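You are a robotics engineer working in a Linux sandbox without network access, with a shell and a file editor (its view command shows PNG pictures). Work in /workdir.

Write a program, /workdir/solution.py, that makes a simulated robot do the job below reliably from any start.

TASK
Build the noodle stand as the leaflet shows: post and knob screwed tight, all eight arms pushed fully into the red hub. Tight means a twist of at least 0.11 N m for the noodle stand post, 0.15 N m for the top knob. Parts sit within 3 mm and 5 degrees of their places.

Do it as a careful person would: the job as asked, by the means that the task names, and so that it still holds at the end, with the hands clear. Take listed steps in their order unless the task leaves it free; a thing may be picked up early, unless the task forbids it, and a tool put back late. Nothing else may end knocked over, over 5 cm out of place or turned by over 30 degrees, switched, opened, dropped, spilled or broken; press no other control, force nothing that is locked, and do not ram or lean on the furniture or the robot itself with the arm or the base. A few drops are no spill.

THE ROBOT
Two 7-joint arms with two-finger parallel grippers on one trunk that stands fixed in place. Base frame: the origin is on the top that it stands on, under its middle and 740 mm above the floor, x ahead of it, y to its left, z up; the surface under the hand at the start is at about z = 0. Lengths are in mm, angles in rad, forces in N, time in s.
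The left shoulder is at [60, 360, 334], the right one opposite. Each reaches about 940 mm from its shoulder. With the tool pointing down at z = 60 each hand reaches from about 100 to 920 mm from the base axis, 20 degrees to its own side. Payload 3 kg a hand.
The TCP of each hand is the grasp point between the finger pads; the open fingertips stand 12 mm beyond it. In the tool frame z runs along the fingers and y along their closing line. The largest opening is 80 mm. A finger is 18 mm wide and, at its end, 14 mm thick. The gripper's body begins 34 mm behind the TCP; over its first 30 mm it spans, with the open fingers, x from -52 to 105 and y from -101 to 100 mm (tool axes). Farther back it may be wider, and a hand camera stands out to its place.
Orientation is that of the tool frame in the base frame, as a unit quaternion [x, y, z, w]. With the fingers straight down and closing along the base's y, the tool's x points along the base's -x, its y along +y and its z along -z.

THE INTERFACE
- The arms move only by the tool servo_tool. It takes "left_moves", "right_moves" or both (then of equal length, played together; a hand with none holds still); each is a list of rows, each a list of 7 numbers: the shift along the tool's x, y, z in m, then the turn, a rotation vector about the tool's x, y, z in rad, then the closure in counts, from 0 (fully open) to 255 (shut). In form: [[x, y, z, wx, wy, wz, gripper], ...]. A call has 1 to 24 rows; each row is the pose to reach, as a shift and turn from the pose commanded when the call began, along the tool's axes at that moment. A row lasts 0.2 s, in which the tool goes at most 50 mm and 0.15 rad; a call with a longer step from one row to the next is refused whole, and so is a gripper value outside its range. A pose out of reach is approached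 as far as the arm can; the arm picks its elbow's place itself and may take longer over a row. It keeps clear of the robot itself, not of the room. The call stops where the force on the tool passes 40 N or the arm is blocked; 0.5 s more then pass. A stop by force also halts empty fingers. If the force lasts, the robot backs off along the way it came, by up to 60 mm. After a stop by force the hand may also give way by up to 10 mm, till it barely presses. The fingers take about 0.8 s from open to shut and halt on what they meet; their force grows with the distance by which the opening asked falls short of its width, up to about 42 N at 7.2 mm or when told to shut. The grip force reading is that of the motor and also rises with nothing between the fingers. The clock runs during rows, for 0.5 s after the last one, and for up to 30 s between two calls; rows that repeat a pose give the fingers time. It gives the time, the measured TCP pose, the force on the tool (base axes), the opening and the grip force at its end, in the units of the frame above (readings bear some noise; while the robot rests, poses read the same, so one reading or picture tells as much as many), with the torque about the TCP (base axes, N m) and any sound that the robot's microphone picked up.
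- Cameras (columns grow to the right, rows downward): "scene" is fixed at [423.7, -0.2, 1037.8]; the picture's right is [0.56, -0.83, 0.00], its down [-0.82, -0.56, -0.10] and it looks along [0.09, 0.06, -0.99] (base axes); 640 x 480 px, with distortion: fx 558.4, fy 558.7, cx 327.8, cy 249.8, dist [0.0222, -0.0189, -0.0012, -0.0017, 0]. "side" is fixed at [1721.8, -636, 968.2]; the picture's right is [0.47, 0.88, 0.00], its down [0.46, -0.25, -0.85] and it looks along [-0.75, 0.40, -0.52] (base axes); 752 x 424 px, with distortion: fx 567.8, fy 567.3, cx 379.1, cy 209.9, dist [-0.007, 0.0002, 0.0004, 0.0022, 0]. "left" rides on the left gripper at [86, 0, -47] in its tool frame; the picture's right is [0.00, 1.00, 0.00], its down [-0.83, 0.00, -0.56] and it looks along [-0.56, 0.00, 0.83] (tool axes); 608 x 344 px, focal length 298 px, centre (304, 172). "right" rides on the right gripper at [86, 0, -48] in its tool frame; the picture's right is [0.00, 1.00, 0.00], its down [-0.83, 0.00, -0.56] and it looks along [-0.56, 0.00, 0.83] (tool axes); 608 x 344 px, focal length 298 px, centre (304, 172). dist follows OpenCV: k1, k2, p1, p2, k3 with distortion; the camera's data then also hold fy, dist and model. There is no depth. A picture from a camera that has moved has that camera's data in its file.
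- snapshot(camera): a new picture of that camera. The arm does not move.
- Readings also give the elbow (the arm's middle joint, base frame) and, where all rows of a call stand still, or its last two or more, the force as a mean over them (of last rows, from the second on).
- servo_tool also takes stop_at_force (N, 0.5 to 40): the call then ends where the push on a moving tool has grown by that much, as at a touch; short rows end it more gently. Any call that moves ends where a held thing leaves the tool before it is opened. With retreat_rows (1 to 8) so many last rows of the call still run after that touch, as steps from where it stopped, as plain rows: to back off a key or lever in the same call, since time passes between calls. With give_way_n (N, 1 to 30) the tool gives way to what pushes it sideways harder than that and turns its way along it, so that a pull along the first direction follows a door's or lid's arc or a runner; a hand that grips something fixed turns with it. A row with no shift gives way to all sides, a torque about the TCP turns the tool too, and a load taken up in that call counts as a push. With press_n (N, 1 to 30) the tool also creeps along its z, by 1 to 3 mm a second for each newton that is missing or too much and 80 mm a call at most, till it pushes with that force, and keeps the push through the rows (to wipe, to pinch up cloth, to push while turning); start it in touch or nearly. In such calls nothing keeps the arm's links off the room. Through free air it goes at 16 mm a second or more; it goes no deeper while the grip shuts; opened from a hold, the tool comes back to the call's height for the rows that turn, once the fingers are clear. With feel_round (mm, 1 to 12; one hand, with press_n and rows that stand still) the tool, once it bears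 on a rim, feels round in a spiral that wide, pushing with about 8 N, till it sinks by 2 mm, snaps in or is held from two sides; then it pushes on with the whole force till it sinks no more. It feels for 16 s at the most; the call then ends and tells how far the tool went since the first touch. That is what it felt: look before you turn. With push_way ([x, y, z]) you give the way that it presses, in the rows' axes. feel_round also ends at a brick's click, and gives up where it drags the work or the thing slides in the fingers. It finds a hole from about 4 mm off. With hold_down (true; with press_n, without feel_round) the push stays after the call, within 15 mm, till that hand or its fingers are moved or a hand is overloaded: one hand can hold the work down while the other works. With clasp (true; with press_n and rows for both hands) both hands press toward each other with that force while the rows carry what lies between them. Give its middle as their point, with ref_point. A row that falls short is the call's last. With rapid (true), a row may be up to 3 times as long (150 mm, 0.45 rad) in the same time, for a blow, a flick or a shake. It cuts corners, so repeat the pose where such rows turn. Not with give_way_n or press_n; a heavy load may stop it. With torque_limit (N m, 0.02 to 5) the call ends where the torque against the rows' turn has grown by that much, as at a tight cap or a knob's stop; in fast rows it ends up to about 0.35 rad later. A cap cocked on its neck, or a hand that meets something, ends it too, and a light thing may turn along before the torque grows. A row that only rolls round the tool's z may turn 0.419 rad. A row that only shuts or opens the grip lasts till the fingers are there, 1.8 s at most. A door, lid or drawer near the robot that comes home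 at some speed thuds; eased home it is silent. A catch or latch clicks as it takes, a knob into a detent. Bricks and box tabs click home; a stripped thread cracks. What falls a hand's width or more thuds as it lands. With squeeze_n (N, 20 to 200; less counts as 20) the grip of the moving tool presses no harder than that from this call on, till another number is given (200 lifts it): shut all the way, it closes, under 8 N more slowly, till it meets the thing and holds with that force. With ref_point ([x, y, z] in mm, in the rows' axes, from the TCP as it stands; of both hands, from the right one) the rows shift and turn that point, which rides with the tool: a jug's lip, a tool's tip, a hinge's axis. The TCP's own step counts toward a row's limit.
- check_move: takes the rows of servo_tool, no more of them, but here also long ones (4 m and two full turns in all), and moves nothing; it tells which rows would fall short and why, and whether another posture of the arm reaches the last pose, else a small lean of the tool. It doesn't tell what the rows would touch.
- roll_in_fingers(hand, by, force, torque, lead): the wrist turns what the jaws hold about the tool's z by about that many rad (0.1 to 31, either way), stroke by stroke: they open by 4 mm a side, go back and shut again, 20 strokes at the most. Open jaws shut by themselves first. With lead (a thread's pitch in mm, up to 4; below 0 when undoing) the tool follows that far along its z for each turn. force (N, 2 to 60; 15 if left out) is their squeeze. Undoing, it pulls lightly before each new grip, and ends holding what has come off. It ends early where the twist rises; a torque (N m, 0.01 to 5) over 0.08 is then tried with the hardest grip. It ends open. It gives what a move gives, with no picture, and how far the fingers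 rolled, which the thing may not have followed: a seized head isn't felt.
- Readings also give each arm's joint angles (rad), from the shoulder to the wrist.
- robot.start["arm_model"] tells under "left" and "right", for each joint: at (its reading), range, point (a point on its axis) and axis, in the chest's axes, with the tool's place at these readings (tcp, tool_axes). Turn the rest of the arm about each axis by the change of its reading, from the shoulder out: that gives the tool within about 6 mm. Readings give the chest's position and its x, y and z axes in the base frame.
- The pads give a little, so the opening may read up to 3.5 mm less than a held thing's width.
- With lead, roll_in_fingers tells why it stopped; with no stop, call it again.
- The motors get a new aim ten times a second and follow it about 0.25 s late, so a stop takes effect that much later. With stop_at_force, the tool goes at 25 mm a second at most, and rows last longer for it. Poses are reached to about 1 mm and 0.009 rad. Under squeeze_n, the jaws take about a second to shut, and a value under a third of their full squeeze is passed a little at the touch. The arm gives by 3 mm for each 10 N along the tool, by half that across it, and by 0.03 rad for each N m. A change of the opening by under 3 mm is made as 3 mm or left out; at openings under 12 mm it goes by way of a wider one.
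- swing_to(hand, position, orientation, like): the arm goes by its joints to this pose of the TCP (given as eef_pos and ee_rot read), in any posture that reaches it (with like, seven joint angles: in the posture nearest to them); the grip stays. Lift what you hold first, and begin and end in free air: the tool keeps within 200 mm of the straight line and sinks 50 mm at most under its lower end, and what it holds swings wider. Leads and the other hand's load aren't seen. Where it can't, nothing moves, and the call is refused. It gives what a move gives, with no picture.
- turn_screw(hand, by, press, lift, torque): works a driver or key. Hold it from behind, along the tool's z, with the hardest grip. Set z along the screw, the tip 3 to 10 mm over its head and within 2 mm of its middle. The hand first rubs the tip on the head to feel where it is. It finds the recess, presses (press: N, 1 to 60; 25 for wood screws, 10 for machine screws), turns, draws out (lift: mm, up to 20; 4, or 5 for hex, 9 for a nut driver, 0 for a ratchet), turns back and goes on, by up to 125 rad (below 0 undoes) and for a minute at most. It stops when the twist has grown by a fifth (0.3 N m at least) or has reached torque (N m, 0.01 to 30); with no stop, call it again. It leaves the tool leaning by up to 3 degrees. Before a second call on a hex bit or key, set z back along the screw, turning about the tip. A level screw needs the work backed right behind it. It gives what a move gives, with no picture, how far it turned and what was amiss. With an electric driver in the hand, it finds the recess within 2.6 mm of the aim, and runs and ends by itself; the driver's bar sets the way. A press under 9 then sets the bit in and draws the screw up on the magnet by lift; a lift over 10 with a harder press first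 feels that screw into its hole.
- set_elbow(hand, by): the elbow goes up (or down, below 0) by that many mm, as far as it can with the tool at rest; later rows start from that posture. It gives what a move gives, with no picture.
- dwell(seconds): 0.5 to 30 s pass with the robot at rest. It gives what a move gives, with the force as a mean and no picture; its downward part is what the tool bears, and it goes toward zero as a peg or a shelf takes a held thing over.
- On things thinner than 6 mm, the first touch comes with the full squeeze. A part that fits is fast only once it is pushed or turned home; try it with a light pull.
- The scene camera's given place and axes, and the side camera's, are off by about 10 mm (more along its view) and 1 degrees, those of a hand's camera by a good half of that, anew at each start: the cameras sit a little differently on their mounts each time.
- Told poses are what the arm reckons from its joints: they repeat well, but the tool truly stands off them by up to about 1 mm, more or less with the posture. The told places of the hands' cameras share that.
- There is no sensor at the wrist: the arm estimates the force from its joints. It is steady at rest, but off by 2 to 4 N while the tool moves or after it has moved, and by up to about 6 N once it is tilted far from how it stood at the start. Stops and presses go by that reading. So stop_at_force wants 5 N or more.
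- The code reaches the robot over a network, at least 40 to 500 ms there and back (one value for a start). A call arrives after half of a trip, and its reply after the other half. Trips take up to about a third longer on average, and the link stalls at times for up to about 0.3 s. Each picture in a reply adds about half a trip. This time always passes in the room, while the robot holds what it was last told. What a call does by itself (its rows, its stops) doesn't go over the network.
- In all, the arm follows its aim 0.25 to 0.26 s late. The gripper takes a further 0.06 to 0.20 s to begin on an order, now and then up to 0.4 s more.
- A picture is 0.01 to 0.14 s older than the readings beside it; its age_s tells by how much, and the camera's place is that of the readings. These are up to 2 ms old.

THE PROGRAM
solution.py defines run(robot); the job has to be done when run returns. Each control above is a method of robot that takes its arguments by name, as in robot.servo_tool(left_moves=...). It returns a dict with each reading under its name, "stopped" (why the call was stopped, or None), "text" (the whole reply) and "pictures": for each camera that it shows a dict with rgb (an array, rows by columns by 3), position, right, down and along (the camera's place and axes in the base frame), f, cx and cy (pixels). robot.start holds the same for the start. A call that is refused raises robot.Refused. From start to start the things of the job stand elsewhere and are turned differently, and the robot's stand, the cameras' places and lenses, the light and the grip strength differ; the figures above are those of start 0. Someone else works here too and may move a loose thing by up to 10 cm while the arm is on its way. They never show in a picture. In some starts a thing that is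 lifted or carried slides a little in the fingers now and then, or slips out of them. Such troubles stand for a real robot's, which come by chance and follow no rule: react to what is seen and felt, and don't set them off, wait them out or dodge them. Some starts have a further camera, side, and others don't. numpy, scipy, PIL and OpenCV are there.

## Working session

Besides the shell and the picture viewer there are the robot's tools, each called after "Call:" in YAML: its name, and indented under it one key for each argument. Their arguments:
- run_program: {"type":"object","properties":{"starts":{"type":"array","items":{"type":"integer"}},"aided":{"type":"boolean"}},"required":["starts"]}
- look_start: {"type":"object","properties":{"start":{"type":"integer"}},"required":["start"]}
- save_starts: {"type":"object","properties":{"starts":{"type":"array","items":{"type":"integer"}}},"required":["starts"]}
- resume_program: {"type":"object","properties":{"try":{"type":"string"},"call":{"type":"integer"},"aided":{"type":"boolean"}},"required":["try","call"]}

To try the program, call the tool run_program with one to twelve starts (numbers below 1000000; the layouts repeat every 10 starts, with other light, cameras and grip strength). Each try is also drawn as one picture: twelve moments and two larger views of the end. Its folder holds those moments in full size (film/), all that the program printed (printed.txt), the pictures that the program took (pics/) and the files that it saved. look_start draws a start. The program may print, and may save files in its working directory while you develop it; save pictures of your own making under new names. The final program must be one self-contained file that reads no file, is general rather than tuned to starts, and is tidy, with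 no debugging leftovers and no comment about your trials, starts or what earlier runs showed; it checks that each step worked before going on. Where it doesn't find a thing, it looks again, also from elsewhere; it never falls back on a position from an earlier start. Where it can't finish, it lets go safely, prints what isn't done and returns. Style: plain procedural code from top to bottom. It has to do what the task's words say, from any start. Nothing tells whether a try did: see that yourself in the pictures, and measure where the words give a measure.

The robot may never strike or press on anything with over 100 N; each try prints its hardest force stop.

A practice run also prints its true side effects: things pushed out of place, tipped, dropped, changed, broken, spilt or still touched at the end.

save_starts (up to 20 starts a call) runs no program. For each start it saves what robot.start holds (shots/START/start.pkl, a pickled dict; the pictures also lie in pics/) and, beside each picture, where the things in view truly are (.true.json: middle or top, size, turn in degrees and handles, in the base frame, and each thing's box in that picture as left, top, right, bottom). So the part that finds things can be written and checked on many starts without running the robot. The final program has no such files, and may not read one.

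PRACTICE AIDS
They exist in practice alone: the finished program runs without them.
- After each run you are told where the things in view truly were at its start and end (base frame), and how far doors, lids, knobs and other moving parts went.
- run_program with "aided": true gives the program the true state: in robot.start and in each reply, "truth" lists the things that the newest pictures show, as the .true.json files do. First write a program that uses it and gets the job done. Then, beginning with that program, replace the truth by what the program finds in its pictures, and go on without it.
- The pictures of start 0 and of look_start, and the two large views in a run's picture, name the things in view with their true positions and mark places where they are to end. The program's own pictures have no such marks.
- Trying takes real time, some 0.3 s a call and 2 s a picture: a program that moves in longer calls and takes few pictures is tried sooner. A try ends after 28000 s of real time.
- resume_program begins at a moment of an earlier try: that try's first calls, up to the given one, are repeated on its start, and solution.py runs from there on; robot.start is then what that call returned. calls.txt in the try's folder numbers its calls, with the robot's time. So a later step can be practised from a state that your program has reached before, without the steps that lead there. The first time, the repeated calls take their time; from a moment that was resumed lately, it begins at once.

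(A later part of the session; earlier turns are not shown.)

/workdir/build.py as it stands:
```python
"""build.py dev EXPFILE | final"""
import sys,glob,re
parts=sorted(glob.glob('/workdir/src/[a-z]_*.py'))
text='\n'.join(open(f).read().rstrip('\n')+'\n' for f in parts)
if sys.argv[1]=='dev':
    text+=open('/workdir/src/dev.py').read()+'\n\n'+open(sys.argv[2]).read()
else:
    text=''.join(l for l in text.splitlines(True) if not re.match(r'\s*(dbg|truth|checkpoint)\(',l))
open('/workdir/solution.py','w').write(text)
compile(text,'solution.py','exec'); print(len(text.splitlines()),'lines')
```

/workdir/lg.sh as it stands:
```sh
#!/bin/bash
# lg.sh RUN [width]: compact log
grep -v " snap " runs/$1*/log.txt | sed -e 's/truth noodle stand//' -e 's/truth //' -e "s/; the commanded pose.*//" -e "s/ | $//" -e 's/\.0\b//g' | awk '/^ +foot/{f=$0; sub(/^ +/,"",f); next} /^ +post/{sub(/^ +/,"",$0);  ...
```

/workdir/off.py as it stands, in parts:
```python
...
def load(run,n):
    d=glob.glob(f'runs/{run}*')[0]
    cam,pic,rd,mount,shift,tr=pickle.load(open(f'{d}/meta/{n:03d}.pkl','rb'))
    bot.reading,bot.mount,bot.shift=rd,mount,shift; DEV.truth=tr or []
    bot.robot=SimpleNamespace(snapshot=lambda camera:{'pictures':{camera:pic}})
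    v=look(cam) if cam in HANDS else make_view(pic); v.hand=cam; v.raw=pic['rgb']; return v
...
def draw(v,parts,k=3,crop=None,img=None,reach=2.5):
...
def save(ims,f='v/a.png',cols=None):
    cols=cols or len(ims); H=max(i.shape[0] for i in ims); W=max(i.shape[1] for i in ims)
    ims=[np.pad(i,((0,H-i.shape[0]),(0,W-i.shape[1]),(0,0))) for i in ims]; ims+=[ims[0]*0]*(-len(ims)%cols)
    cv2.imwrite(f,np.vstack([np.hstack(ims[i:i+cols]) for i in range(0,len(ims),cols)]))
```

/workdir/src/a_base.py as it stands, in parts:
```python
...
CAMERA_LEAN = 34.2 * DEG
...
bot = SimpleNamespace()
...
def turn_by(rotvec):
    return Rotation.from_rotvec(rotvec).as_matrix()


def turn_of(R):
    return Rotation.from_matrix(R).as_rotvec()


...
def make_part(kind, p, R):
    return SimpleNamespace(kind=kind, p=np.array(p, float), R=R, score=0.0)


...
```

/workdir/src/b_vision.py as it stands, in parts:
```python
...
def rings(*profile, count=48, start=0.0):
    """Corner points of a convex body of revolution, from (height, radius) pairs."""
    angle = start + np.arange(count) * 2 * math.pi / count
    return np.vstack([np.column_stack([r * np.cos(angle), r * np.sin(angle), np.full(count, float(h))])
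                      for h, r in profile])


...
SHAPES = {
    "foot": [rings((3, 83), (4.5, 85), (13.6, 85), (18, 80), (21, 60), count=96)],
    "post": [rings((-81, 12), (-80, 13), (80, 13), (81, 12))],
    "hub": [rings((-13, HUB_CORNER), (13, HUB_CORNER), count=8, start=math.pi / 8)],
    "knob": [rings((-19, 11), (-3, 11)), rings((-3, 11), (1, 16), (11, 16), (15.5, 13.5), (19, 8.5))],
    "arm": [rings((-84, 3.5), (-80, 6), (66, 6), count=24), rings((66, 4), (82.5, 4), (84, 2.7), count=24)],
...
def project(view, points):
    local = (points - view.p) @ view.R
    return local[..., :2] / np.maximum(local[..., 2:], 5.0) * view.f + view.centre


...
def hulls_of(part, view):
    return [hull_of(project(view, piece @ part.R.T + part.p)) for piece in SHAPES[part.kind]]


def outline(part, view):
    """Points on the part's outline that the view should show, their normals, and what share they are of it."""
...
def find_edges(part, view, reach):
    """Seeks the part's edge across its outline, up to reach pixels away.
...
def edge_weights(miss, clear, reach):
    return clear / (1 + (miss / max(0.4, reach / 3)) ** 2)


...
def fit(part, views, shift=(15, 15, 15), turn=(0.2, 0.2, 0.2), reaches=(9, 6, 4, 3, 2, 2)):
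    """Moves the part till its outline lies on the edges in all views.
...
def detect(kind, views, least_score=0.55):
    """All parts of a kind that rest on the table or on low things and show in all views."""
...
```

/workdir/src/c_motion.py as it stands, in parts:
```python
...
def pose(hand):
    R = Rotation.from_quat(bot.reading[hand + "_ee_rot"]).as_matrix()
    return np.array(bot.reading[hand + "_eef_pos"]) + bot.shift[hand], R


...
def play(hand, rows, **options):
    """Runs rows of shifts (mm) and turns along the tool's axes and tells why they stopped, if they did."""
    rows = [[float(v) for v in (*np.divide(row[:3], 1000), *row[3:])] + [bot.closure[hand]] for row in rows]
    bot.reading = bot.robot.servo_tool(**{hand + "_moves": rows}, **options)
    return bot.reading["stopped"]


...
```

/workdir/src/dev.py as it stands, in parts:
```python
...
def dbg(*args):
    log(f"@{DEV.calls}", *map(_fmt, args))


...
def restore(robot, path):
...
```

```bash
cd /workdir && ./lg.sh 013 | sed -n '/CHECKPOINT survey/,$p' | grep -E "^@|^      |press_n|stopped|sound|reach" | cut -c1-170
```

```text
@31 CHECKPOINT survey
@36 confirm <post [ 423.2  -409.49   24.  ] z[-0.036, 0.999, 0.018] xaz-88.9 s0.92> [<post [ 422.9  -404.56   28.84] z[-0.033, 0.999, -0.016] xaz60.9 s0.79>]
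@39 take 120 <post [ 422.92 -404.46   28.68] z[-0.034, 0.999, -0.017] xaz105.9 s0.79>
         post [422, -387, 30] 2 90 [16, 44]
@41 take 45 <post [ 423.01 -405.57   29.41] z[-0.034, 0.999, -0.006] xaz148.4 s0.84>
         post [422, -387, 30] 2 90 [16, 44]
@50 held <post [0.18 0.   0.83] z[-1, -0.005, 0.003] xaz108.6 s0.00> -> <post [ 0.2  -0.16 -0.75] z[-1, -0.004, -0.007] xaz51.8 s0.90>
@53 post by giver <post [ 476.31 -149.13  190.54] z[0.002, -0.003, 1] xaz-89 s0.00>
@54 post by taker <post [ 474.99 -148.24  189.95] z[-0.002, 0.011, 1] xaz-89 s0.63>
         post [475, -148, 210] 84 1 [110, 311]
   58 92.2 l8 [474.9, -148.2, 274.8] F[0.2, 0.5, 0.9] T[0.02, -0.07, -0.01] w49.9 q-0.543 {'stop_at_force': 5} | stopped in row 8 (left hand): the force on the tool chang
@64 held <post [ 0.15 -0.33 84.5 ] z[-0.001, 0.005, -1] xaz-179.5 s0.00> -> <post [ 0.15 -0.72 86.51] z[0.002, 0.004, -1] xaz-179.5 s0.69>
@66 below <foot [ 475.36 -119.66   -0.26] z[0, -0, 1] xaz-0 s0.98>
@67 held <post [ 0.15 -0.72 86.51] z[0.002, 0.004, -1] xaz-179.5 s0.69> -> <post [-1.05 -0.7  86.68] z[0.003, 0.003, -1] xaz-179.5 s0.67>
@69 below <foot [ 475.32 -119.77   -0.52] z[0, -0, 1] xaz-0 s0.98>
   73 112.6 l11 [475, -119.8, 195.6] F[0.7, 2.8, 6.4] T[-0.16, -0.09, 0.13] w25.3 q1.702 {'press_n': 6}
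@73 peck [0.000, 0.000] [ 1.15  0.55 28.64]
   74 117.2 l20 [476.4, -119.5, 195.1] F[-3.7, 2.4, 7.4] T[0.02, 0.02, -0.07] w25.3 q-0.944 {'press_n': 6, 'torque_limit': 0.3}
   75 122.3 l18 [476.1, -123.3, 194.4] F[2.8, -0.3, 7.7] T[0, -0.11, 0.11] w25.3 q-3.239 {'press_n': 6, 'torque_limit': 0.3}
@75 first stroke sank 1.200
   81 137.1 l24 [477.9, -121.6, 194.9] F[3.8, 2.2, 5.2] T[-0.03, -0.07, 0.14] w25.3 q-2.829 {'press_n': 6, 'torque_limit': 0.3}
        foot [479, -123, 20] 71 0 [0, 40] post [479, -123, 128] 9 0 [28, 228]
   88 153.5 l24 [479.2, -121.6, 193.9] F[0.5, -0.1, 0.1] T[-0.1, -0.07, 0.23] w25.3 q-2.192 {'press_n': 6, 'torque_limit': 0.3} | stopped in row 21 (left hand): the torqu
        foot [479, -122, 20] 71 0 [0, 40] post [479, -122, 127] 140 0 [27, 227]
   90 155.7 l7 [479.6, -121.9, 192.7] F[-2.3, 5, 15.7] T[-0.18, 0.18, 0.29] w25.3 q-2.283 {'press_n': 13}
   91 157.8 l7 [479.6, -121.9, 192.7] F[-0.9, 1.6, 11.6] T[-0.1, 0.18, 0.07] w25.3 q-2.377 {'press_n': 13}
   92 159.8 l7 [479.5, -122, 192.7] F[-0.6, 2.5, 12.5] T[-0.19, 0.1, -0.04] w25.3 q-2.466 {'press_n': 13}
@93 twist [0.290, 0.070, -0.040] -0.040
   99 175.9 l24 [479.3, -121.7, 192.4] F[0.3, -0.4, 1.5] T[-0.09, -0.15, 0.19] w25.3 q-2.25 {'press_n': 6, 'torque_limit': 0.3} | stopped in row 22 (left hand): the torqu
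        foot [479, -122, 20] 71 0 [0, 40] post [479, -122, 127] -26 0 [27, 227]
   101 178.2 l7 [479.5, -122, 192.3] F[-2.8, 5.4, 12.6] T[-0.08, 0, 0.15] w25.3 q-2.337 {'press_n': 13}
   102 180.3 l7 [479.6, -122, 192.3] F[-2.3, 2.8, 14] T[-0.05, -0.09, 0.05] w25.3 q-2.433 {'press_n': 13}
   103 182.3 l7 [479.6, -122, 192.3] F[-1.7, 2.2, 12.3] T[-0.08, -0.1, 0.06] w25.3 q-2.524 {'press_n': 13}
@104 twist [0.150, 0.050, 0.060] 0.040
   110 194.2 l24 [479.3, -121.8, 192.3] F[0.6, 0.7, 1.6] T[-0.39, -0.2, 0.18] w25.3 q0 {'press_n': 6, 'torque_limit': 0.3} | stopped in row 10 (left hand): the torque gre
        foot [479, -122, 20] 71 0 [0, 40] post [479, -122, 127] -43 0 [27, 227]
   112 196.5 l7 [479.4, -122.1, 192.3] F[0.2, 3.1, 12.6] T[-0.26, 0.1, 0.1] w25.3 q-0.091 {'press_n': 13}
   113 198.6 l7 [479.6, -122.3, 192.1] F[-3.4, 4.5, 14.4] T[-0.1, -0.1, -0.11] w25.3 q-0.188 {'press_n': 13}
   114 200.6 l7 [479.4, -122.2, 192.1] F[-0.4, 2.2, 12.9] T[-0.12, -0.09, 0.03] w25.3 q-0.279 {'press_n': 13}
@115 twist [0.100, -0.110, 0.030] 0.040
   121 215.2 l24 [479.8, -122, 191.7] F[0.9, -0.9, 0.4] T[0.11, 0.09, 0.18] w25.3 q-1.389 {'press_n': 6, 'torque_limit': 0.3} | stopped in row 18 (left hand): the torque 
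        foot [480, -121, 20] 71 0 [0, 40] post [480, -121, 126] -150 0 [26, 226]
   123 217.5 l7 [480.4, -122.6, 191.8] F[-1, 2.5, 13.7] T[-0.02, 0.2, 0.54] w25.3 q-1.475 {'press_n': 13}
   124 219.5 l7 [480.5, -122.9, 191.8] F[-0.9, 2.3, 13.7] T[-0.06, 0.31, 0.56] w25.3 q-1.566 {'press_n': 13}
   125 221.6 l7 [480.5, -122.7, 191.8] F[1.4, 2.1, 11] T[-0.05, 0.15, 0.22] w25.3 q-1.656 {'press_n': 13}
@126 twist [0.540, 0.560, 0.220] 0.120
@127 CHECKPOINT post
@132 confirm <hub [425.05  85.92  24.  ] z[0, 0, 1] xaz0.5 s0.86> [<hub [427.4   85.55  21.57] z[0, -0, 1] xaz0.3 s0.93>]
@135 take 120 <hub [427.5   86.11  22.4 ] z[0, 0, 1] xaz0.3 s0.79>
      arm hub [427, 85, 22] 90 0 [9, 35]
@137 take 45 <hub [427.44  86.2   22.86] z[-0, 0, 1] xaz0.5 s0.85>
      arm hub [427, 85, 22] 90 0 [9, 35]
@145 held <hub [0.15 0.   3.36] z[-0.004, -0, -1] xaz-0 s0.00> -> <hub [-0.28 -0.96  3.39] z[0.001, 0.002, -1] xaz-0.3 s0.99>
@148 below <stand [ 481.29 -120.73   -0.3 ] z[-0, -0, 1] xaz0 s0.91>
@149 held <hub [-0.28 -0.96  3.39] z[0.001, 0.002, -1] xaz-0.3 s0.99> -> <hub [ 0.13 -0.62  3.07] z[-0.003, 0.001, -1] xaz-0.4 s0.98>
@151 below <stand [ 480.98 -120.92   -0.55] z[-0, -0, 1] xaz0 s0.92>
   155 258.1 l20 [482.3, -120.8, 208.3] F[0.1, 0.5, 0.9] T[-0.12, -0.08, 0.33] w57.7 q-0.447 {'press_n': 6}
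@155 peck [0.000, 0.000] [  0.63   0.19 192.95]
      arm hub [482, -122, 199] -179 0 [186, 212]
@158 CHECKPOINT hub
@162 confirm <knob [404.54 177.97  24.  ] z[0, -0, 1] xaz-0 s0.94> [<knob [409.06 176.35  27.55] z[0, 0, 1] xaz-0 s0.74>]
@165 take 120 <knob [408.72 176.92  27.41] z[0, 0, 1] xaz-0 s0.64>
      top knob [409, 176, 28] 72 0 [9, 47]
@167 take 45 <knob [408.69 177.1   27.49] z[0, 0, 1] xaz-0 s0.60>
      top knob [409, 176, 28] 72 0 [9, 47]
@175 held <knob [-0.69  0.    7.13] z[-0.004, -0, -1] xaz1.5 s0.00> -> <knob [-0.24 -0.91  5.37] z[0.018, 0, -1] xaz1.5 s0.97>
@179 below <hub [ 482.57 -121.82  200.42] z[0.004, 0.003, 1] xaz91.5 s0.97>
@180 held <knob [-0.24 -0.91  5.37] z[0.018, 0, -1] xaz1.5 s0.97> -> <knob [-0.13 -0.15  5.35] z[0.019, 0.002, -1] xaz1.5 s0.97>
@182 below <hub [ 482.61 -121.51  200.53] z[0.004, 0.003, 1] xaz91.3 s0.98>
   186 297.7 l12 [482.5, -121.5, 246.4] F[-0.5, 1, 7.2] T[-0.12, -0.06, 0.1] w30.4 q1.068 {'press_n': 6}
@186 peck [0.000, 0.000] [  0.14  -0.12 222.77]
@188 held <knob [-0.13 -0.15  5.35] z[0.019, 0.002, -1] xaz1.5 s0.97> -> <knob [ 0.06 -0.19  6.96] z[0.018, -0.009, -1] xaz1.5 s0.89>
@190 below <hub [ 480.96 -120.41  200.38] z[0.004, 0.003, 1] xaz91.4 s0.98>
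   194 305.4 l12 [481.1, -119.6, 246.5] F[-1.6, 1.2, 4.9] T[-0.14, 0, -0.04] w30.4 q1.063 {'press_n': 6}
@194 peck [0.000, 0.000] [  0.14   0.45 221.26]
@196 held <knob [ 0.06 -0.19  6.96] z[0.018, -0.009, -1] xaz1.5 s0.89> -> <knob [-0.11 -0.65  7.04] z[0.023, -0.011, -1] xaz1.5 s0.91>
@198 below <hub [ 479.78 -119.06  200.51] z[0.004, 0.003, 1] xaz91.3 s0.98>
   202 314 l12 [478.3, -119.2, 252.9] F[-1.3, 1.2, 6.1] T[0.04, -0.05, -0.05] w30.4 q1.063 {'press_n': 6}
@202 peck [1.039, 0.600] [ -0.9   -0.84 227.59]
@204 held <knob [-0.11 -0.65  7.04] z[0.023, -0.011, -1] xaz1.5 s0.91> -> <knob [ 0.25 -0.39  6.98] z[0.025, -0.013, -1] xaz1.5 s0.93>
@206 below <hub [ 479.73 -119.06  200.41] z[0.004, 0.003, 1] xaz91.4 s0.98>
   210 321.9 l12 [479, -118.1, 253] F[-0.7, 1.2, 5.3] T[-0.11, -0.02, -0.04] w30.4 q1.061 {'press_n': 6}
@210 peck [0.000, 1.200] [ -0.75   0.23 227.76]
@212 held <knob [ 0.25 -0.39  6.98] z[0.025, -0.013, -1] xaz1.5 s0.93> -> <knob [ 0.14 -0.18  6.8 ] z[0.027, -0.011, -1] xaz1.5 s0.93>
@214 below <hub [ 479.78 -119.08  200.47] z[0.004, 0.003, 1] xaz91.4 s0.98>
   218 329.6 l12 [479.9, -118.1, 246.5] F[0.3, -2.8, 6.2] T[0.1, 0.06, 0.11] w30.4 q1.061 {'press_n': 6}
@218 peck [-1.039, 0.600] [  0.19   0.63 221.43]
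@220 held <knob [ 0.14 -0.18  6.8 ] z[0.027, -0.011, -1] xaz1.5 s0.93> -> <knob [ 0.28 -0.33  6.97] z[0.024, -0.011, -1] xaz1.5 s0.92>
@222 below <hub [ 478.6  -118.59  200.39] z[0.004, 0.003, 1] xaz91.8 s0.98>
   226 337.7 l12 [479.2, -118.1, 246.5] F[-2.7, 2.1, 4.7] T[0.03, -0.07, 0.07] w30.4 q1.063 {'press_n': 6}
@226 peck [-1.039, -0.600] [  0.61  -0.05 221.26]
@228 held <knob [ 0.28 -0.33  6.97] z[0.024, -0.011, -1] xaz1.5 s0.92> -> <knob [-0.08 -0.27  7.17] z[0.024, -0.014, -1] xaz1.5 s0.94>
@230 below <hub [ 478.21 -119.12  200.41] z[0.004, 0.003, 1] xaz90.6 s0.99>
   234 345.5 l12 [479.1, -119.4, 246.3] F[-1.8, 1.6, 5] T[-0.29, -0.16, -0.01] w30.4 q1.066 {'press_n': 6}
@234 peck [-0.000, -1.200] [  1.05  -0.56 220.85]
@236 held <knob [-0.08 -0.27  7.17] z[0.024, -0.014, -1] xaz1.5 s0.94> -> <knob [ 0.23 -0.43  6.85] z[0.024, -0.017, -1] xaz1.6 s0.90>
@238 below <hub [ 478.08 -118.88  200.38] z[0.004, 0.002, 1] xaz90.1 s0.99>
   242 353.3 l12 [478.3, -119, 246.2] F[1.5, 3.5, 6.8] T[-0.4, -0.03, 0.14] w30.4 q1.065 {'press_n': 6}
@242 peck [1.039, -0.600] [  0.3   -0.7  221.08]
@244 held <knob [ 0.23 -0.43  6.85] z[0.024, -0.017, -1] xaz1.6 s0.90> -> <knob [ 0.24 -0.19  7.14] z[0.045, -0.015, -0.999] xaz1.6 s0.94>
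@246 below <hub [ 477.74 -118.07  200.42] z[0.004, 0.002, 1] xaz90 s0.98>
   250 361 l12 [476, -119, 252.9] F[-1.9, 1.6, 6.6] T[-0.24, -0.18, 0.17] w30.4 q1.065 {'press_n': 6}
@250 peck [2.283, 0.742] [ -1.91  -1.44 227.5 ]
@252 held <knob [ 0.24 -0.19  7.14] z[0.045, -0.015, -0.999] xaz1.6 s0.94> -> <knob [-0.22 -0.28  6.9 ] z[0.051, -0.015, -0.999] xaz1.6 s0.92>
@254 below <hub [ 477.78 -118.28  200.57] z[0.004, 0.002, 1] xaz89.9 s0.98>
   258 369 l12 [475.5, -117.7, 253] F[0.2, 1, 5.6] T[-0.21, -0.33, 0.14] w30.4 q1.059 {'press_n': 6}
@258 peck [1.411, 1.942] [ -2.04   0.13 227.82]
@260 held <knob [-0.22 -0.28  6.9 ] z[0.051, -0.015, -0.999] xaz1.6 s0.92> -> <knob [ 0.1  -0.36  7.09] z[0.045, -0.014, -0.999] xaz1.6 s0.93>
@262 below <hub [ 477.91 -118.26  200.5 ] z[0.004, 0.002, 1] xaz89.9 s0.98>
   266 376.7 l12 [476.9, -116.4, 253] F[0.9, 1.4, 4.3] T[-0.28, -0.12, 0.06] w30.4 q1.061 {'press_n': 6}
@266 peck [0.000, 2.400] [ -0.9    1.33 227.64]
@268 held <knob [ 0.1  -0.36  7.09] z[0.045, -0.014, -0.999] xaz1.6 s0.93> -> <knob [ 0.06 -0.48  6.94] z[0.049, -0.018, -0.999] xaz1.6 s0.94>
@270 below <hub [ 477.63 -118.33  200.4 ] z[0.004, 0.002, 1] xaz90 s0.98>
   274 384.5 l12 [477.3, -115.3, 252.9] F[-0.9, 1, 4.6] T[-0.13, -0.13, 0.01] w30.4 q1.054 {'press_n': 6}
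@274 peck [-1.411, 1.942] [ -0.05   2.31 227.69]
@276 held <knob [ 0.06 -0.48  6.94] z[0.049, -0.018, -0.999] xaz1.6 s0.94> -> <knob [-0.2  -0.27  7.1 ] z[0.041, -0.016, -0.999] xaz1.6 s0.94>
@278 below <hub [ 477.83 -118.28  200.67] z[0.004, 0.002, 1] xaz90 s0.98>
   282 392.3 l12 [479.3, -116.1, 252.8] F[-0.3, 0.2, 4.8] T[-0.09, -0.06, 0.07] w30.4 q1.065 {'press_n': 6}
@282 peck [-2.283, 0.742] [  1.62   1.84 227.41]
@284 held <knob [-0.2  -0.27  7.1 ] z[0.041, -0.016, -0.999] xaz1.6 s0.94> -> <knob [-0.37 -0.42  7.16] z[0.045, -0.017, -0.999] xaz1.6 s0.94>
@286 below <hub [ 477.65 -118.36  200.55] z[0.004, 0.002, 1] xaz90.1 s0.98>
   290 400 l12 [479.7, -117.6, 252.9] F[-1.8, 0.9, 6.3] T[-0.2, -0.04, 0.05] w30.4 q1.059 {'press_n': 6}
@290 peck [-2.283, -0.742] [  2.46   0.49 227.45]
@292 held <knob [-0.37 -0.42  7.16] z[0.045, -0.017, -0.999] xaz1.6 s0.94> -> <knob [-0.45 -0.31  7.43] z[0.042, -0.018, -0.999] xaz1.6 s0.95>
@294 below <hub [ 477.99 -118.51  200.57] z[0.004, 0.002, 1] xaz90.1 s0.98>
   298 407.8 l12 [480.7, -118.4, 252.8] F[-1.9, 1.2, 7.1] T[-0.2, -0.08, 0.05] w30.4 q1.061 {'press_n': 6}
@298 peck [-1.411, -1.942] [  3.01  -0.13 227.08]
@300 held <knob [-0.45 -0.31  7.43] z[0.042, -0.018, -0.999] xaz1.6 s0.95> -> <knob [-0.   -0.23  6.91] z[0.036, -0.017, -0.999] xaz1.6 s0.91>
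@302 below <hub [ 477.88 -118.39  200.41] z[0.004, 0.002, 1] xaz90 s0.98>
   306 415.6 l12 [479.9, -119.8, 252.9] F[-1.8, 1.2, 6.9] T[-0.14, -0.12, -0.1] w30.4 q1.066 {'press_n': 6}
@306 peck [-0.000, -2.400] [  2.12  -1.84 227.71]
@308 held <knob [-0.   -0.23  6.91] z[0.036, -0.017, -0.999] xaz1.6 s0.91> -> <knob [-0.59 -0.34  7.35] z[0.039, -0.017, -0.999] xaz1.6 s0.94>
@310 below <hub [ 477.86 -118.54  200.45] z[0.004, 0.002, 1] xaz90 s0.98>
   314 423.3 l12 [478.4, -120.9, 252.8] F[-0.6, 1.4, 7.1] T[-0.16, 0.1, 0] w30.4 q1.075 {'press_n': 6}
@314 peck [1.411, -1.942] [  1.01  -2.46 227.16]
@316 held <knob [-0.59 -0.34  7.35] z[0.039, -0.017, -0.999] xaz1.6 s0.94> -> <knob [-0.14 -0.02  6.95] z[0.04, -0.018, -0.999] xaz1.6 s0.92>
@318 below <hub [ 477.76 -118.31  200.34] z[0.004, 0.002, 1] xaz90.1 s0.98>
   322 431.2 l12 [476.8, -120.9, 252.8] F[-0.1, 1.1, 5.7] T[-0.2, 0.01, -0.06] w30.4 q1.075 {'press_n': 6}
@322 peck [2.283, -0.742] [ -0.93  -2.83 227.57]
@324 held <knob [-0.14 -0.02  6.95] z[0.04, -0.018, -0.999] xaz1.6 s0.92> -> <knob [-0.22 -0.3   7.26] z[0.04, -0.019, -0.999] xaz1.6 s0.94>
```

```bash
cd /workdir && cat > t3.py <<'E'
from off import *
import json
for f in sorted(glob.glob('runs/013_start3/meta/*.pkl'))[:40]:
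    cam,pic,rd,mount,shift,tr=pickle.load(open(f,'rb'))
    if cam=='scene': continue
    p=np.array(rd[cam+'_eef_pos']); R=Rotation.from_quat(rd[cam+'_ee_rot']).as_matrix()
    Rc=np.column_stack([pic['right'],pic['down'],pic['along']])
    print(f[-7:-4],cam,R.T@(pic['position']-p),(R.T@Rc)[:,2].round(4).tolist(),(R.T@Rc)[0,0].round(4),pic['age_s'])
E
python3 t3.py
```

```text
006 left [ 86.15  -0.07 -47.97] [-0.5614, 0.0003, 0.8276] -0.0003 0.039
008 left [ 86.01   0.69 -47.66] [-0.5636, -0.0008, 0.826] -0.0011 0.052
010 left [ 86.67  -0.25 -47.35] [-0.5622, 0.0008, 0.8271] 0.0019 0.025
012 left [ 86.16  -0.67 -47.71] [-0.5622, 0.0006, 0.827] 0.003 0.052
014 left [ 85.58  -0.09 -48.19] [-0.5598, -0.0001, 0.8286] -0.0013 0.045
016 left [ 85.85  -0.04 -47.98] [-0.5603, -0.0013, 0.8283] -0.0006 0.044
021 right [ 87.66   0.36 -47.37] [-0.5625, -0.0012, 0.8269] 0.0004 0.033
023 right [ 87.27  -1.14 -47.11] [-0.5611, 0.0007, 0.8278] 0.0008 0.027
025 right [ 87.93   0.55 -46.31] [-0.564, -0.0028, 0.8257] -0.003 0.033
027 right [ 87.2    1.13 -47.63] [-0.5619, -0.002, 0.8272] -0.0014 0.026
029 right [ 86.24   1.32 -47.33] [-0.5629, -0.0026, 0.8266] -0.0028 0.03
031 right [ 87.01   1.31 -47.61] [-0.5629, -0.0023, 0.8265] -0.0001 0.045
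034 right [ 87.15  -0.47 -47.26] [-0.5606, 0.0001, 0.828] 0.0013 0.055
036 right [ 87.27   0.88 -47.11] [-0.5627, -0.0021, 0.8267] -0.0031 0.048
039 right [ 87.93   0.47 -47.26] [-0.563, -0.0013, 0.8265] -0.0019 0.045
041 right [ 87.8    0.5  -47.36] [-0.5631, -0.0012, 0.8263] -0.0004 0.049
050 right [ 85.81  -0.17 -48.32] [-0.5626, -0.0006, 0.8268] 0.0008 0.025
054 left [ 86.62   0.14 -47.66] [-0.5631, 0.0011, 0.8263] -0.0017 0.052
064 left [ 86.29   0.27 -47.58] [-0.5624, -0.0003, 0.8269] -0.0001 0.043
066 left [ 85.39   0.22 -47.64] [-0.5633, -0.0005, 0.8262] -0.0011 0.028
067 left [ 85.46   0.29 -47.64] [-0.5634, -0.0009, 0.8262] -0.0018 0.035
069 left [ 85.38   0.27 -47.34] [-0.5629, 0.0002, 0.8265] 0.0004 0.049
082 left [ 85.55  -0.32 -47.84] [-0.5626, -0.0004, 0.8267] -0.0006 0.04
089 left [ 85.64  -0.33 -47.36] [-0.5624, -0.0015, 0.8269] -0.0008 0.043
100 left [ 85.66  -0.6  -47.61] [-0.5617, -0.0002, 0.8273] -0.0001 0.032
111 left [ 86.02   0.45 -47.78] [-0.5628, 0.0001, 0.8265] -0.0014 0.054
122 left [ 86.27  -0.47 -47.92] [-0.5619, -0.001, 0.8273] -0.0008 0.025
130 left [ 85.38  -0.61 -47.92] [-0.5647, 0.0005, 0.8254] 0.0014 0.035
132 left [ 85.86   0.35 -47.96] [-0.5612, -0.002, 0.8277] -0.0043 0.028
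135 left [ 85.91  -0.39 -47.87] [-0.5611, -0.0013, 0.8278] -0.0004 0.048
137 left [ 85.71  -0.09 -47.27] [-0.5613, -0.0015, 0.8276] -0.0012 0.039
145 left [ 85.82  -0.41 -47.54] [-0.5619, -0.0, 0.8273] 0.0005 0.054
148 left [ 86.15   0.01 -47.73] [-0.5615, -0.0002, 0.8274] -0.0003 0.029
149 left [ 86.25   0.01 -47.93] [-0.5618, -0.0003, 0.8273] -0.0008 0.046
151 left [ 86.08  -0.51 -47.33] [-0.5616, 0.0015, 0.8274] 0.0015 0.024
158 left [ 85.64   0.26 -48.38] [-0.5617, -0.0011, 0.8274] -0.0013 0.041
160 left [ 85.37   0.04 -47.5 ] [-0.5634, -0.0008, 0.8263] -0.0014 0.025
162 left [ 85.95  -0.04 -48.06] [-0.5612, -0.0014, 0.8277] -0.0013 0.032
165 left [ 85.54  -0.64 -47.99] [-0.561, 0.001, 0.8278] -0.0002 0.056
```

```bash
cd /workdir && cat > exp/e6.py <<'E'
def run(robot):
    restore(robot, "/workdir/runs/013_start3/state_post.pkl")
    h="left"
    def cam():
        pic=bot.robot.snapshot(camera=h)["pictures"][h]
        Rc=turn_by(turn_of(np.column_stack([pic["right"],pic["down"],pic["along"]])))
        c,s=math.cos(CAMERA_LEAN),math.sin(CAMERA_LEAN)
        R=Rc@np.array([[0,-c,-s],[1,0,0],[0,-s,c]]).T
        return np.array(pic["position"])-R@np.array([85.9,0,-47.7]),R
    p,R=cam()
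    for row in [(10,0,0,0,0,0),(-10,0,0,0,0,0),(1,0,0,0,0,0),(-1,0,0,0,0,0),(0,.5,0,0,0,0),(0,.5,0,0,0,0),(0,-1,0,0,0,0),(0,0,-30,0,0,0),(0,0,30,0,0,0),(40,0,0,0,0,0),(0,40,0,0,0,0),(0,0,0,0,0,-.4),(0,0,0,0,0,.4),(0,0,0,0,.1,0),(0,0,0,0,.004,0),(0,0,0,.004,0,0),(-40,0,0,0,-.1,0)]:
        play(h,[row]); pe,Re=p+R@row[:3],R@turn_by(row[3:])
        p,R=cam(); pr,Rr=pose(h)
        dbg("ROW",np.array(row),"cam-expected",R.T@(p-pe),1000*turn_of(Re.T@R),"read-cam",R.T@(pr-bot.shift[h]-p),1000*turn_of(R.T@Rr))
E
python3 build.py dev exp/e6.py
```

```text
910 lines
```

Call:
resume_program:
  try: "013_start3"
  call: 127

```text
start 3: the program ran to its end; ended at 244 s after 35 calls; force stops 0; side effects: none; picture: runs/014_start3/film.png
truly, at the start (base frame, mm): noodle stand foot middle [475.0, -120.0, 20.0], turned 82.0 degrees; arm hub middle [427.0, 85.0, 22.0], turned 90.0 degrees; drying arm middle [609.0, -372.0, 23.0], turned 2.0 degrees; drying arm middle [567.0, -374.0, 23.0], turned 2.0 degrees; drying arm middle [525.0, -375.0, 23.0], turned 2.0 degrees; drying arm middle [483.0, -376.0, 23.0], turned 2.0 degrees; drying arm middle [621.0, 151.0, 23.0], turned 180.0 degrees; drying arm middle [579.0, 151.0, 23.0], turned 180.0 degrees; drying arm middle [537.0, 151.0, 23.0], turned 180.0 degrees; drying arm middle [495.0, 151.0, 23.0], turned 180.0 degrees; noodle stand post middle [422.0, -387.0, 30.0], turned 2.0 degrees; top knob middle [409.0, 176.0, 28.0], turned 72.0 degrees; right noodle board middle [515.0, 155.0, 11.0], turned 90.0 degrees; left noodle board middle [503.0, -380.0, 13.0], turned 92.0 degrees; noodle stand leaflet middle [186.0, -11.0, 133.0], turned 84.0 degrees
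truly, at the end (base frame, mm): noodle stand foot middle [482.0, -122.0, 20.0], turned 70.0 degrees; arm hub middle [427.0, 85.0, 22.0], turned 90.0 degrees; drying arm middle [608.0, -372.0, 23.0], turned 2.0 degrees; drying arm middle [566.0, -374.0, 23.0], turned 2.0 degrees; drying arm middle [524.0, -375.0, 23.0], turned 2.0 degrees; drying arm middle [482.0, -376.0, 23.0], turned 2.0 degrees; drying arm middle [621.0, 151.0, 23.0], turned 180.0 degrees; drying arm middle [579.0, 151.0, 23.0], turned 180.0 degrees; drying arm middle [537.0, 151.0, 23.0], turned 180.0 degrees; drying arm middle [495.0, 151.0, 23.0], turned 180.0 degrees; noodle stand post middle [482.0, -122.0, 126.0], turned -153.0 degrees; top knob middle [409.0, 176.0, 28.0], turned 72.0 degrees; left noodle board middle [502.0, -380.0, 13.0], turned 92.0 degrees; small yellow t-shirt middle [167.0, -579.0, 38.0], its own corners (two of the hem, then the upper outer ends) [[167.0, -568.0, 27.0], [153.0, -586.0, 5.0], [226.0, -602.0, 5.0], [85.0, -620.0, 7.0]], the middle of its top edge [160.0, -641.0, 5.0], 18% lying open; ironing basket middle [170.0, -587.0, 23.0], turned -180.0 degrees; noodle stand leaflet middle [186.0, -11.0, 133.0], turned 84.0 degrees
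```

```bash
cd /workdir && grep ROW runs/014*/log.txt | sed 's/  */ /g'
```

```text
@130 ROW [10 0 0 0 0 0] cam-expected [0.04 0.48 0.32] [ 0.94 -0.7 -0.1 ] read-cam [0.13 0.18 0.03] [-0.32 -1.19 -0.51]
@132 ROW [-10 0 0 0 0 0] cam-expected [ 0.57 -0.36 0.21] [-0.61 0.96 -0.07] read-cam [-0.09 0.61 -0.05] [-0.09 -0.19 -0.08]
@134 ROW [1 0 0 0 0 0] cam-expected [-0.93 0.03 0.06] [ 0.2 -0.43 -0.1 ] read-cam [-0.04 0.52 -0.02] [-0.28 0.25 -0.35]
@136 ROW [-1 0 0 0 0 0] cam-expected [ 1. -0. -0.] [0. 0. 0.] read-cam [-0.04 0.52 -0.12] [-0.28 0.25 -0.35]
@138 ROW [0. 0.5 0. 0. 0. 0. ] cam-expected [-0. -0.5 -0. ] [0. 0. 0.] read-cam [-0.04 0.52 -0.12] [-0.28 0.25 -0.35]
@140 ROW [0. 0.5 0. 0. 0. 0. ] cam-expected [-1.05 0.61 -0.3 ] [ 0.12 0.18 -0.24] read-cam [-0.07 0.28 0.27] [-0.4 0.06 0.25]
@142 ROW [ 0 -1 0 0 0 0] cam-expected [-0.12 -0.13 0.19] [-0.22 -0.17 0.32] read-cam [ 0.18 0.5 -0.02] [-0.18 0.24 -0.43]
@144 ROW [ 0 0 -30 0 0 0] cam-expected [ 0.67 0.02 -0.68] [-0.22 0.16 -0.52] read-cam [0.44 0.01 0.57] [-1.57 -2.24 0.08]
@146 ROW [ 0 0 30 0 0 0] cam-expected [-0.67 0.25 1.36] [ 3.68 -2.77 1.09] read-cam [-0.03 0.47 -0.39] [-3.28 0.88 -0.64]
@148 ROW [40 0 0 0 0 0] cam-expected [ 1.21 -0.69 0.19] [ 0.3 -0.62 -0.25] read-cam [-0.35 0.55 -0.34] [ 1.07 -1.7 -0.36]
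@150 ROW [ 0 40 0 0 0 0] cam-expected [-0.87 0.45 -0.67] [ 1.54 -0.06 0.17] read-cam [0.05 0.15 0.17] [ 1.51 -1.27 -0.89]
@152 ROW [ 0. 0. 0. 0. 0. -0.4] cam-expected [ 0.42 0.55 -0.1 ] [ 0.13 -2.74 -0.98] read-cam [-0.41 0.31 0.07] [-0.67 -0.93 -2.69]
@154 ROW [0. 0. 0. 0. 0. 0.4] cam-expected [-0.28 -0.38 0.26] [-1.33 4.38 -1.25] read-cam [-0.15 0.44 -0.09] [-0.89 0.13 3.65]
@156 ROW [0. 0. 0. 0. 0.1 0. ] cam-expected [ 0.04 0.17 -0.84] [-2.94 -0.52 3.03] read-cam [0.34 0.36 0.59] [ 0.47 -3.91 1.46]
@158 ROW [0. 0. 0. 0. 0. 0.] cam-expected [ 0.03 -0.19 0.17] [ 0.34 -4.47 -0.2 ] read-cam [-0.02 0.62 0.19] [-0.13 -1.49 -0.32]
@160 ROW [0. 0. 0. 0. 0. 0.] cam-expected [0. 0. 0.] [-4.01 0.04 -0.01] read-cam [-0.02 0.62 0.18] [-0.11 -1.53 -0.31]
@162 ROW [-40. 0. 0. 0. -0.1 0. ] cam-expected [0.39 0.25 0.14] [ 7.37 3.18 -1.03] read-cam [-0.05 0.3 0.12] [-0.04 -1.02 -0.33]
```

```bash
cd /workdir && cat > t4.py <<'E'
from off import *
from scipy.optimize import least_squares
def shapefit(kind,build,d0,part,views,turn,sig=2.):
    d=np.array(d0,float)
    for it in range(8):
        SHAPES[kind]=build(d); part=fit(part,views,(8,8,8),turn,(3,2,2))
        # numeric: offset of outline wrt params via signed distance of measured edge pixels to hulls
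        px=[];W=[]
        for v in views:
            pts,nrm,_=outline(part,v); _,miss,_,clear,_=find_edges(part,v,3)
            px.append(project(v,pts)+nrm*miss[:,None]); W.append(np.sqrt(edge_weights(miss,clear,3)))
        def res(x):
            SHAPES[kind]=build(x[:-3]); q=make_part(kind,part.p+x[-3:],part.R); out=[]
            for v,p,w in zip(views,px,W):
                out.append(w*np.min([(p@h[2].T-np.sum(h[1]*h[2],1)).max(1) for h in hulls_of(q,v)],0))
            return np.concatenate(out+[(x[:-3]-d0)/sig,x[-3:]/5])
        x=least_squares(res,np.r_[d,0,0,0],diff_step=None,x_scale=1,max_nfev=15).x; d=x[:-3]; part.p=part.p+x[-3:]
    SHAPES[kind]=build(d); part=fit(part,views,(8,8,8),turn,(3,2,2)); dbg(kind,d,part); return part
V=[load('013',n) for n in (34,36,39,41)]
p=detect('post',V[:2])[0]
p=shapefit('post',lambda d:[rings((-81,d[0]-d[2]),(-81+d[2],d[0]),(d[1]-d[3],d[0]),(d[1],d[0]-d[3]))],[13,81,1,1],p,V,(.1,.1,.1))
ims=[draw(V[2],[p],3,(204,0,404,300))]
V=[load('013',n) for n in (160,162,165,167)]
k=detect('knob',V[:2])[0]
b=lambda d:[rings((-19,d[0]),(d[1],d[0])),rings((d[1],d[0]),(d[2],d[3]),(2,d[4]),(6,d[5]),(10,d[6]),(13,d[7]),(16,d[8]),(d[9],d[10]))]
k=shapefit('knob',b,[11,-3,0,14.5,16,16,16,15,13,19,8.5],k,V,(0,0,0),1.)
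ims+=[draw(V[2],[k],8,(264,70,344,180)),draw(V[3],[k],6,(244,140,364,290))]
v=load('013',175); ims.append(draw(v,[],4,(224,180,384,344)))
save(ims)
E
python3 t4.py
```

```text
@0 post [12.91 79.26  3.19  1.3 ] <post [ 422.98 -404.37   29.89] z[-0.034, 0.999, -0.005] xaz7.4 s0.84>
@0 knob [10.74 -3.   -0.   14.5  15.91 15.93 15.95 15.18 11.88 18.78  8.33] <knob [409.51 177.07  28.66] z[0.0, 0.0, 1.0] xaz-0.0 s0.63>
```

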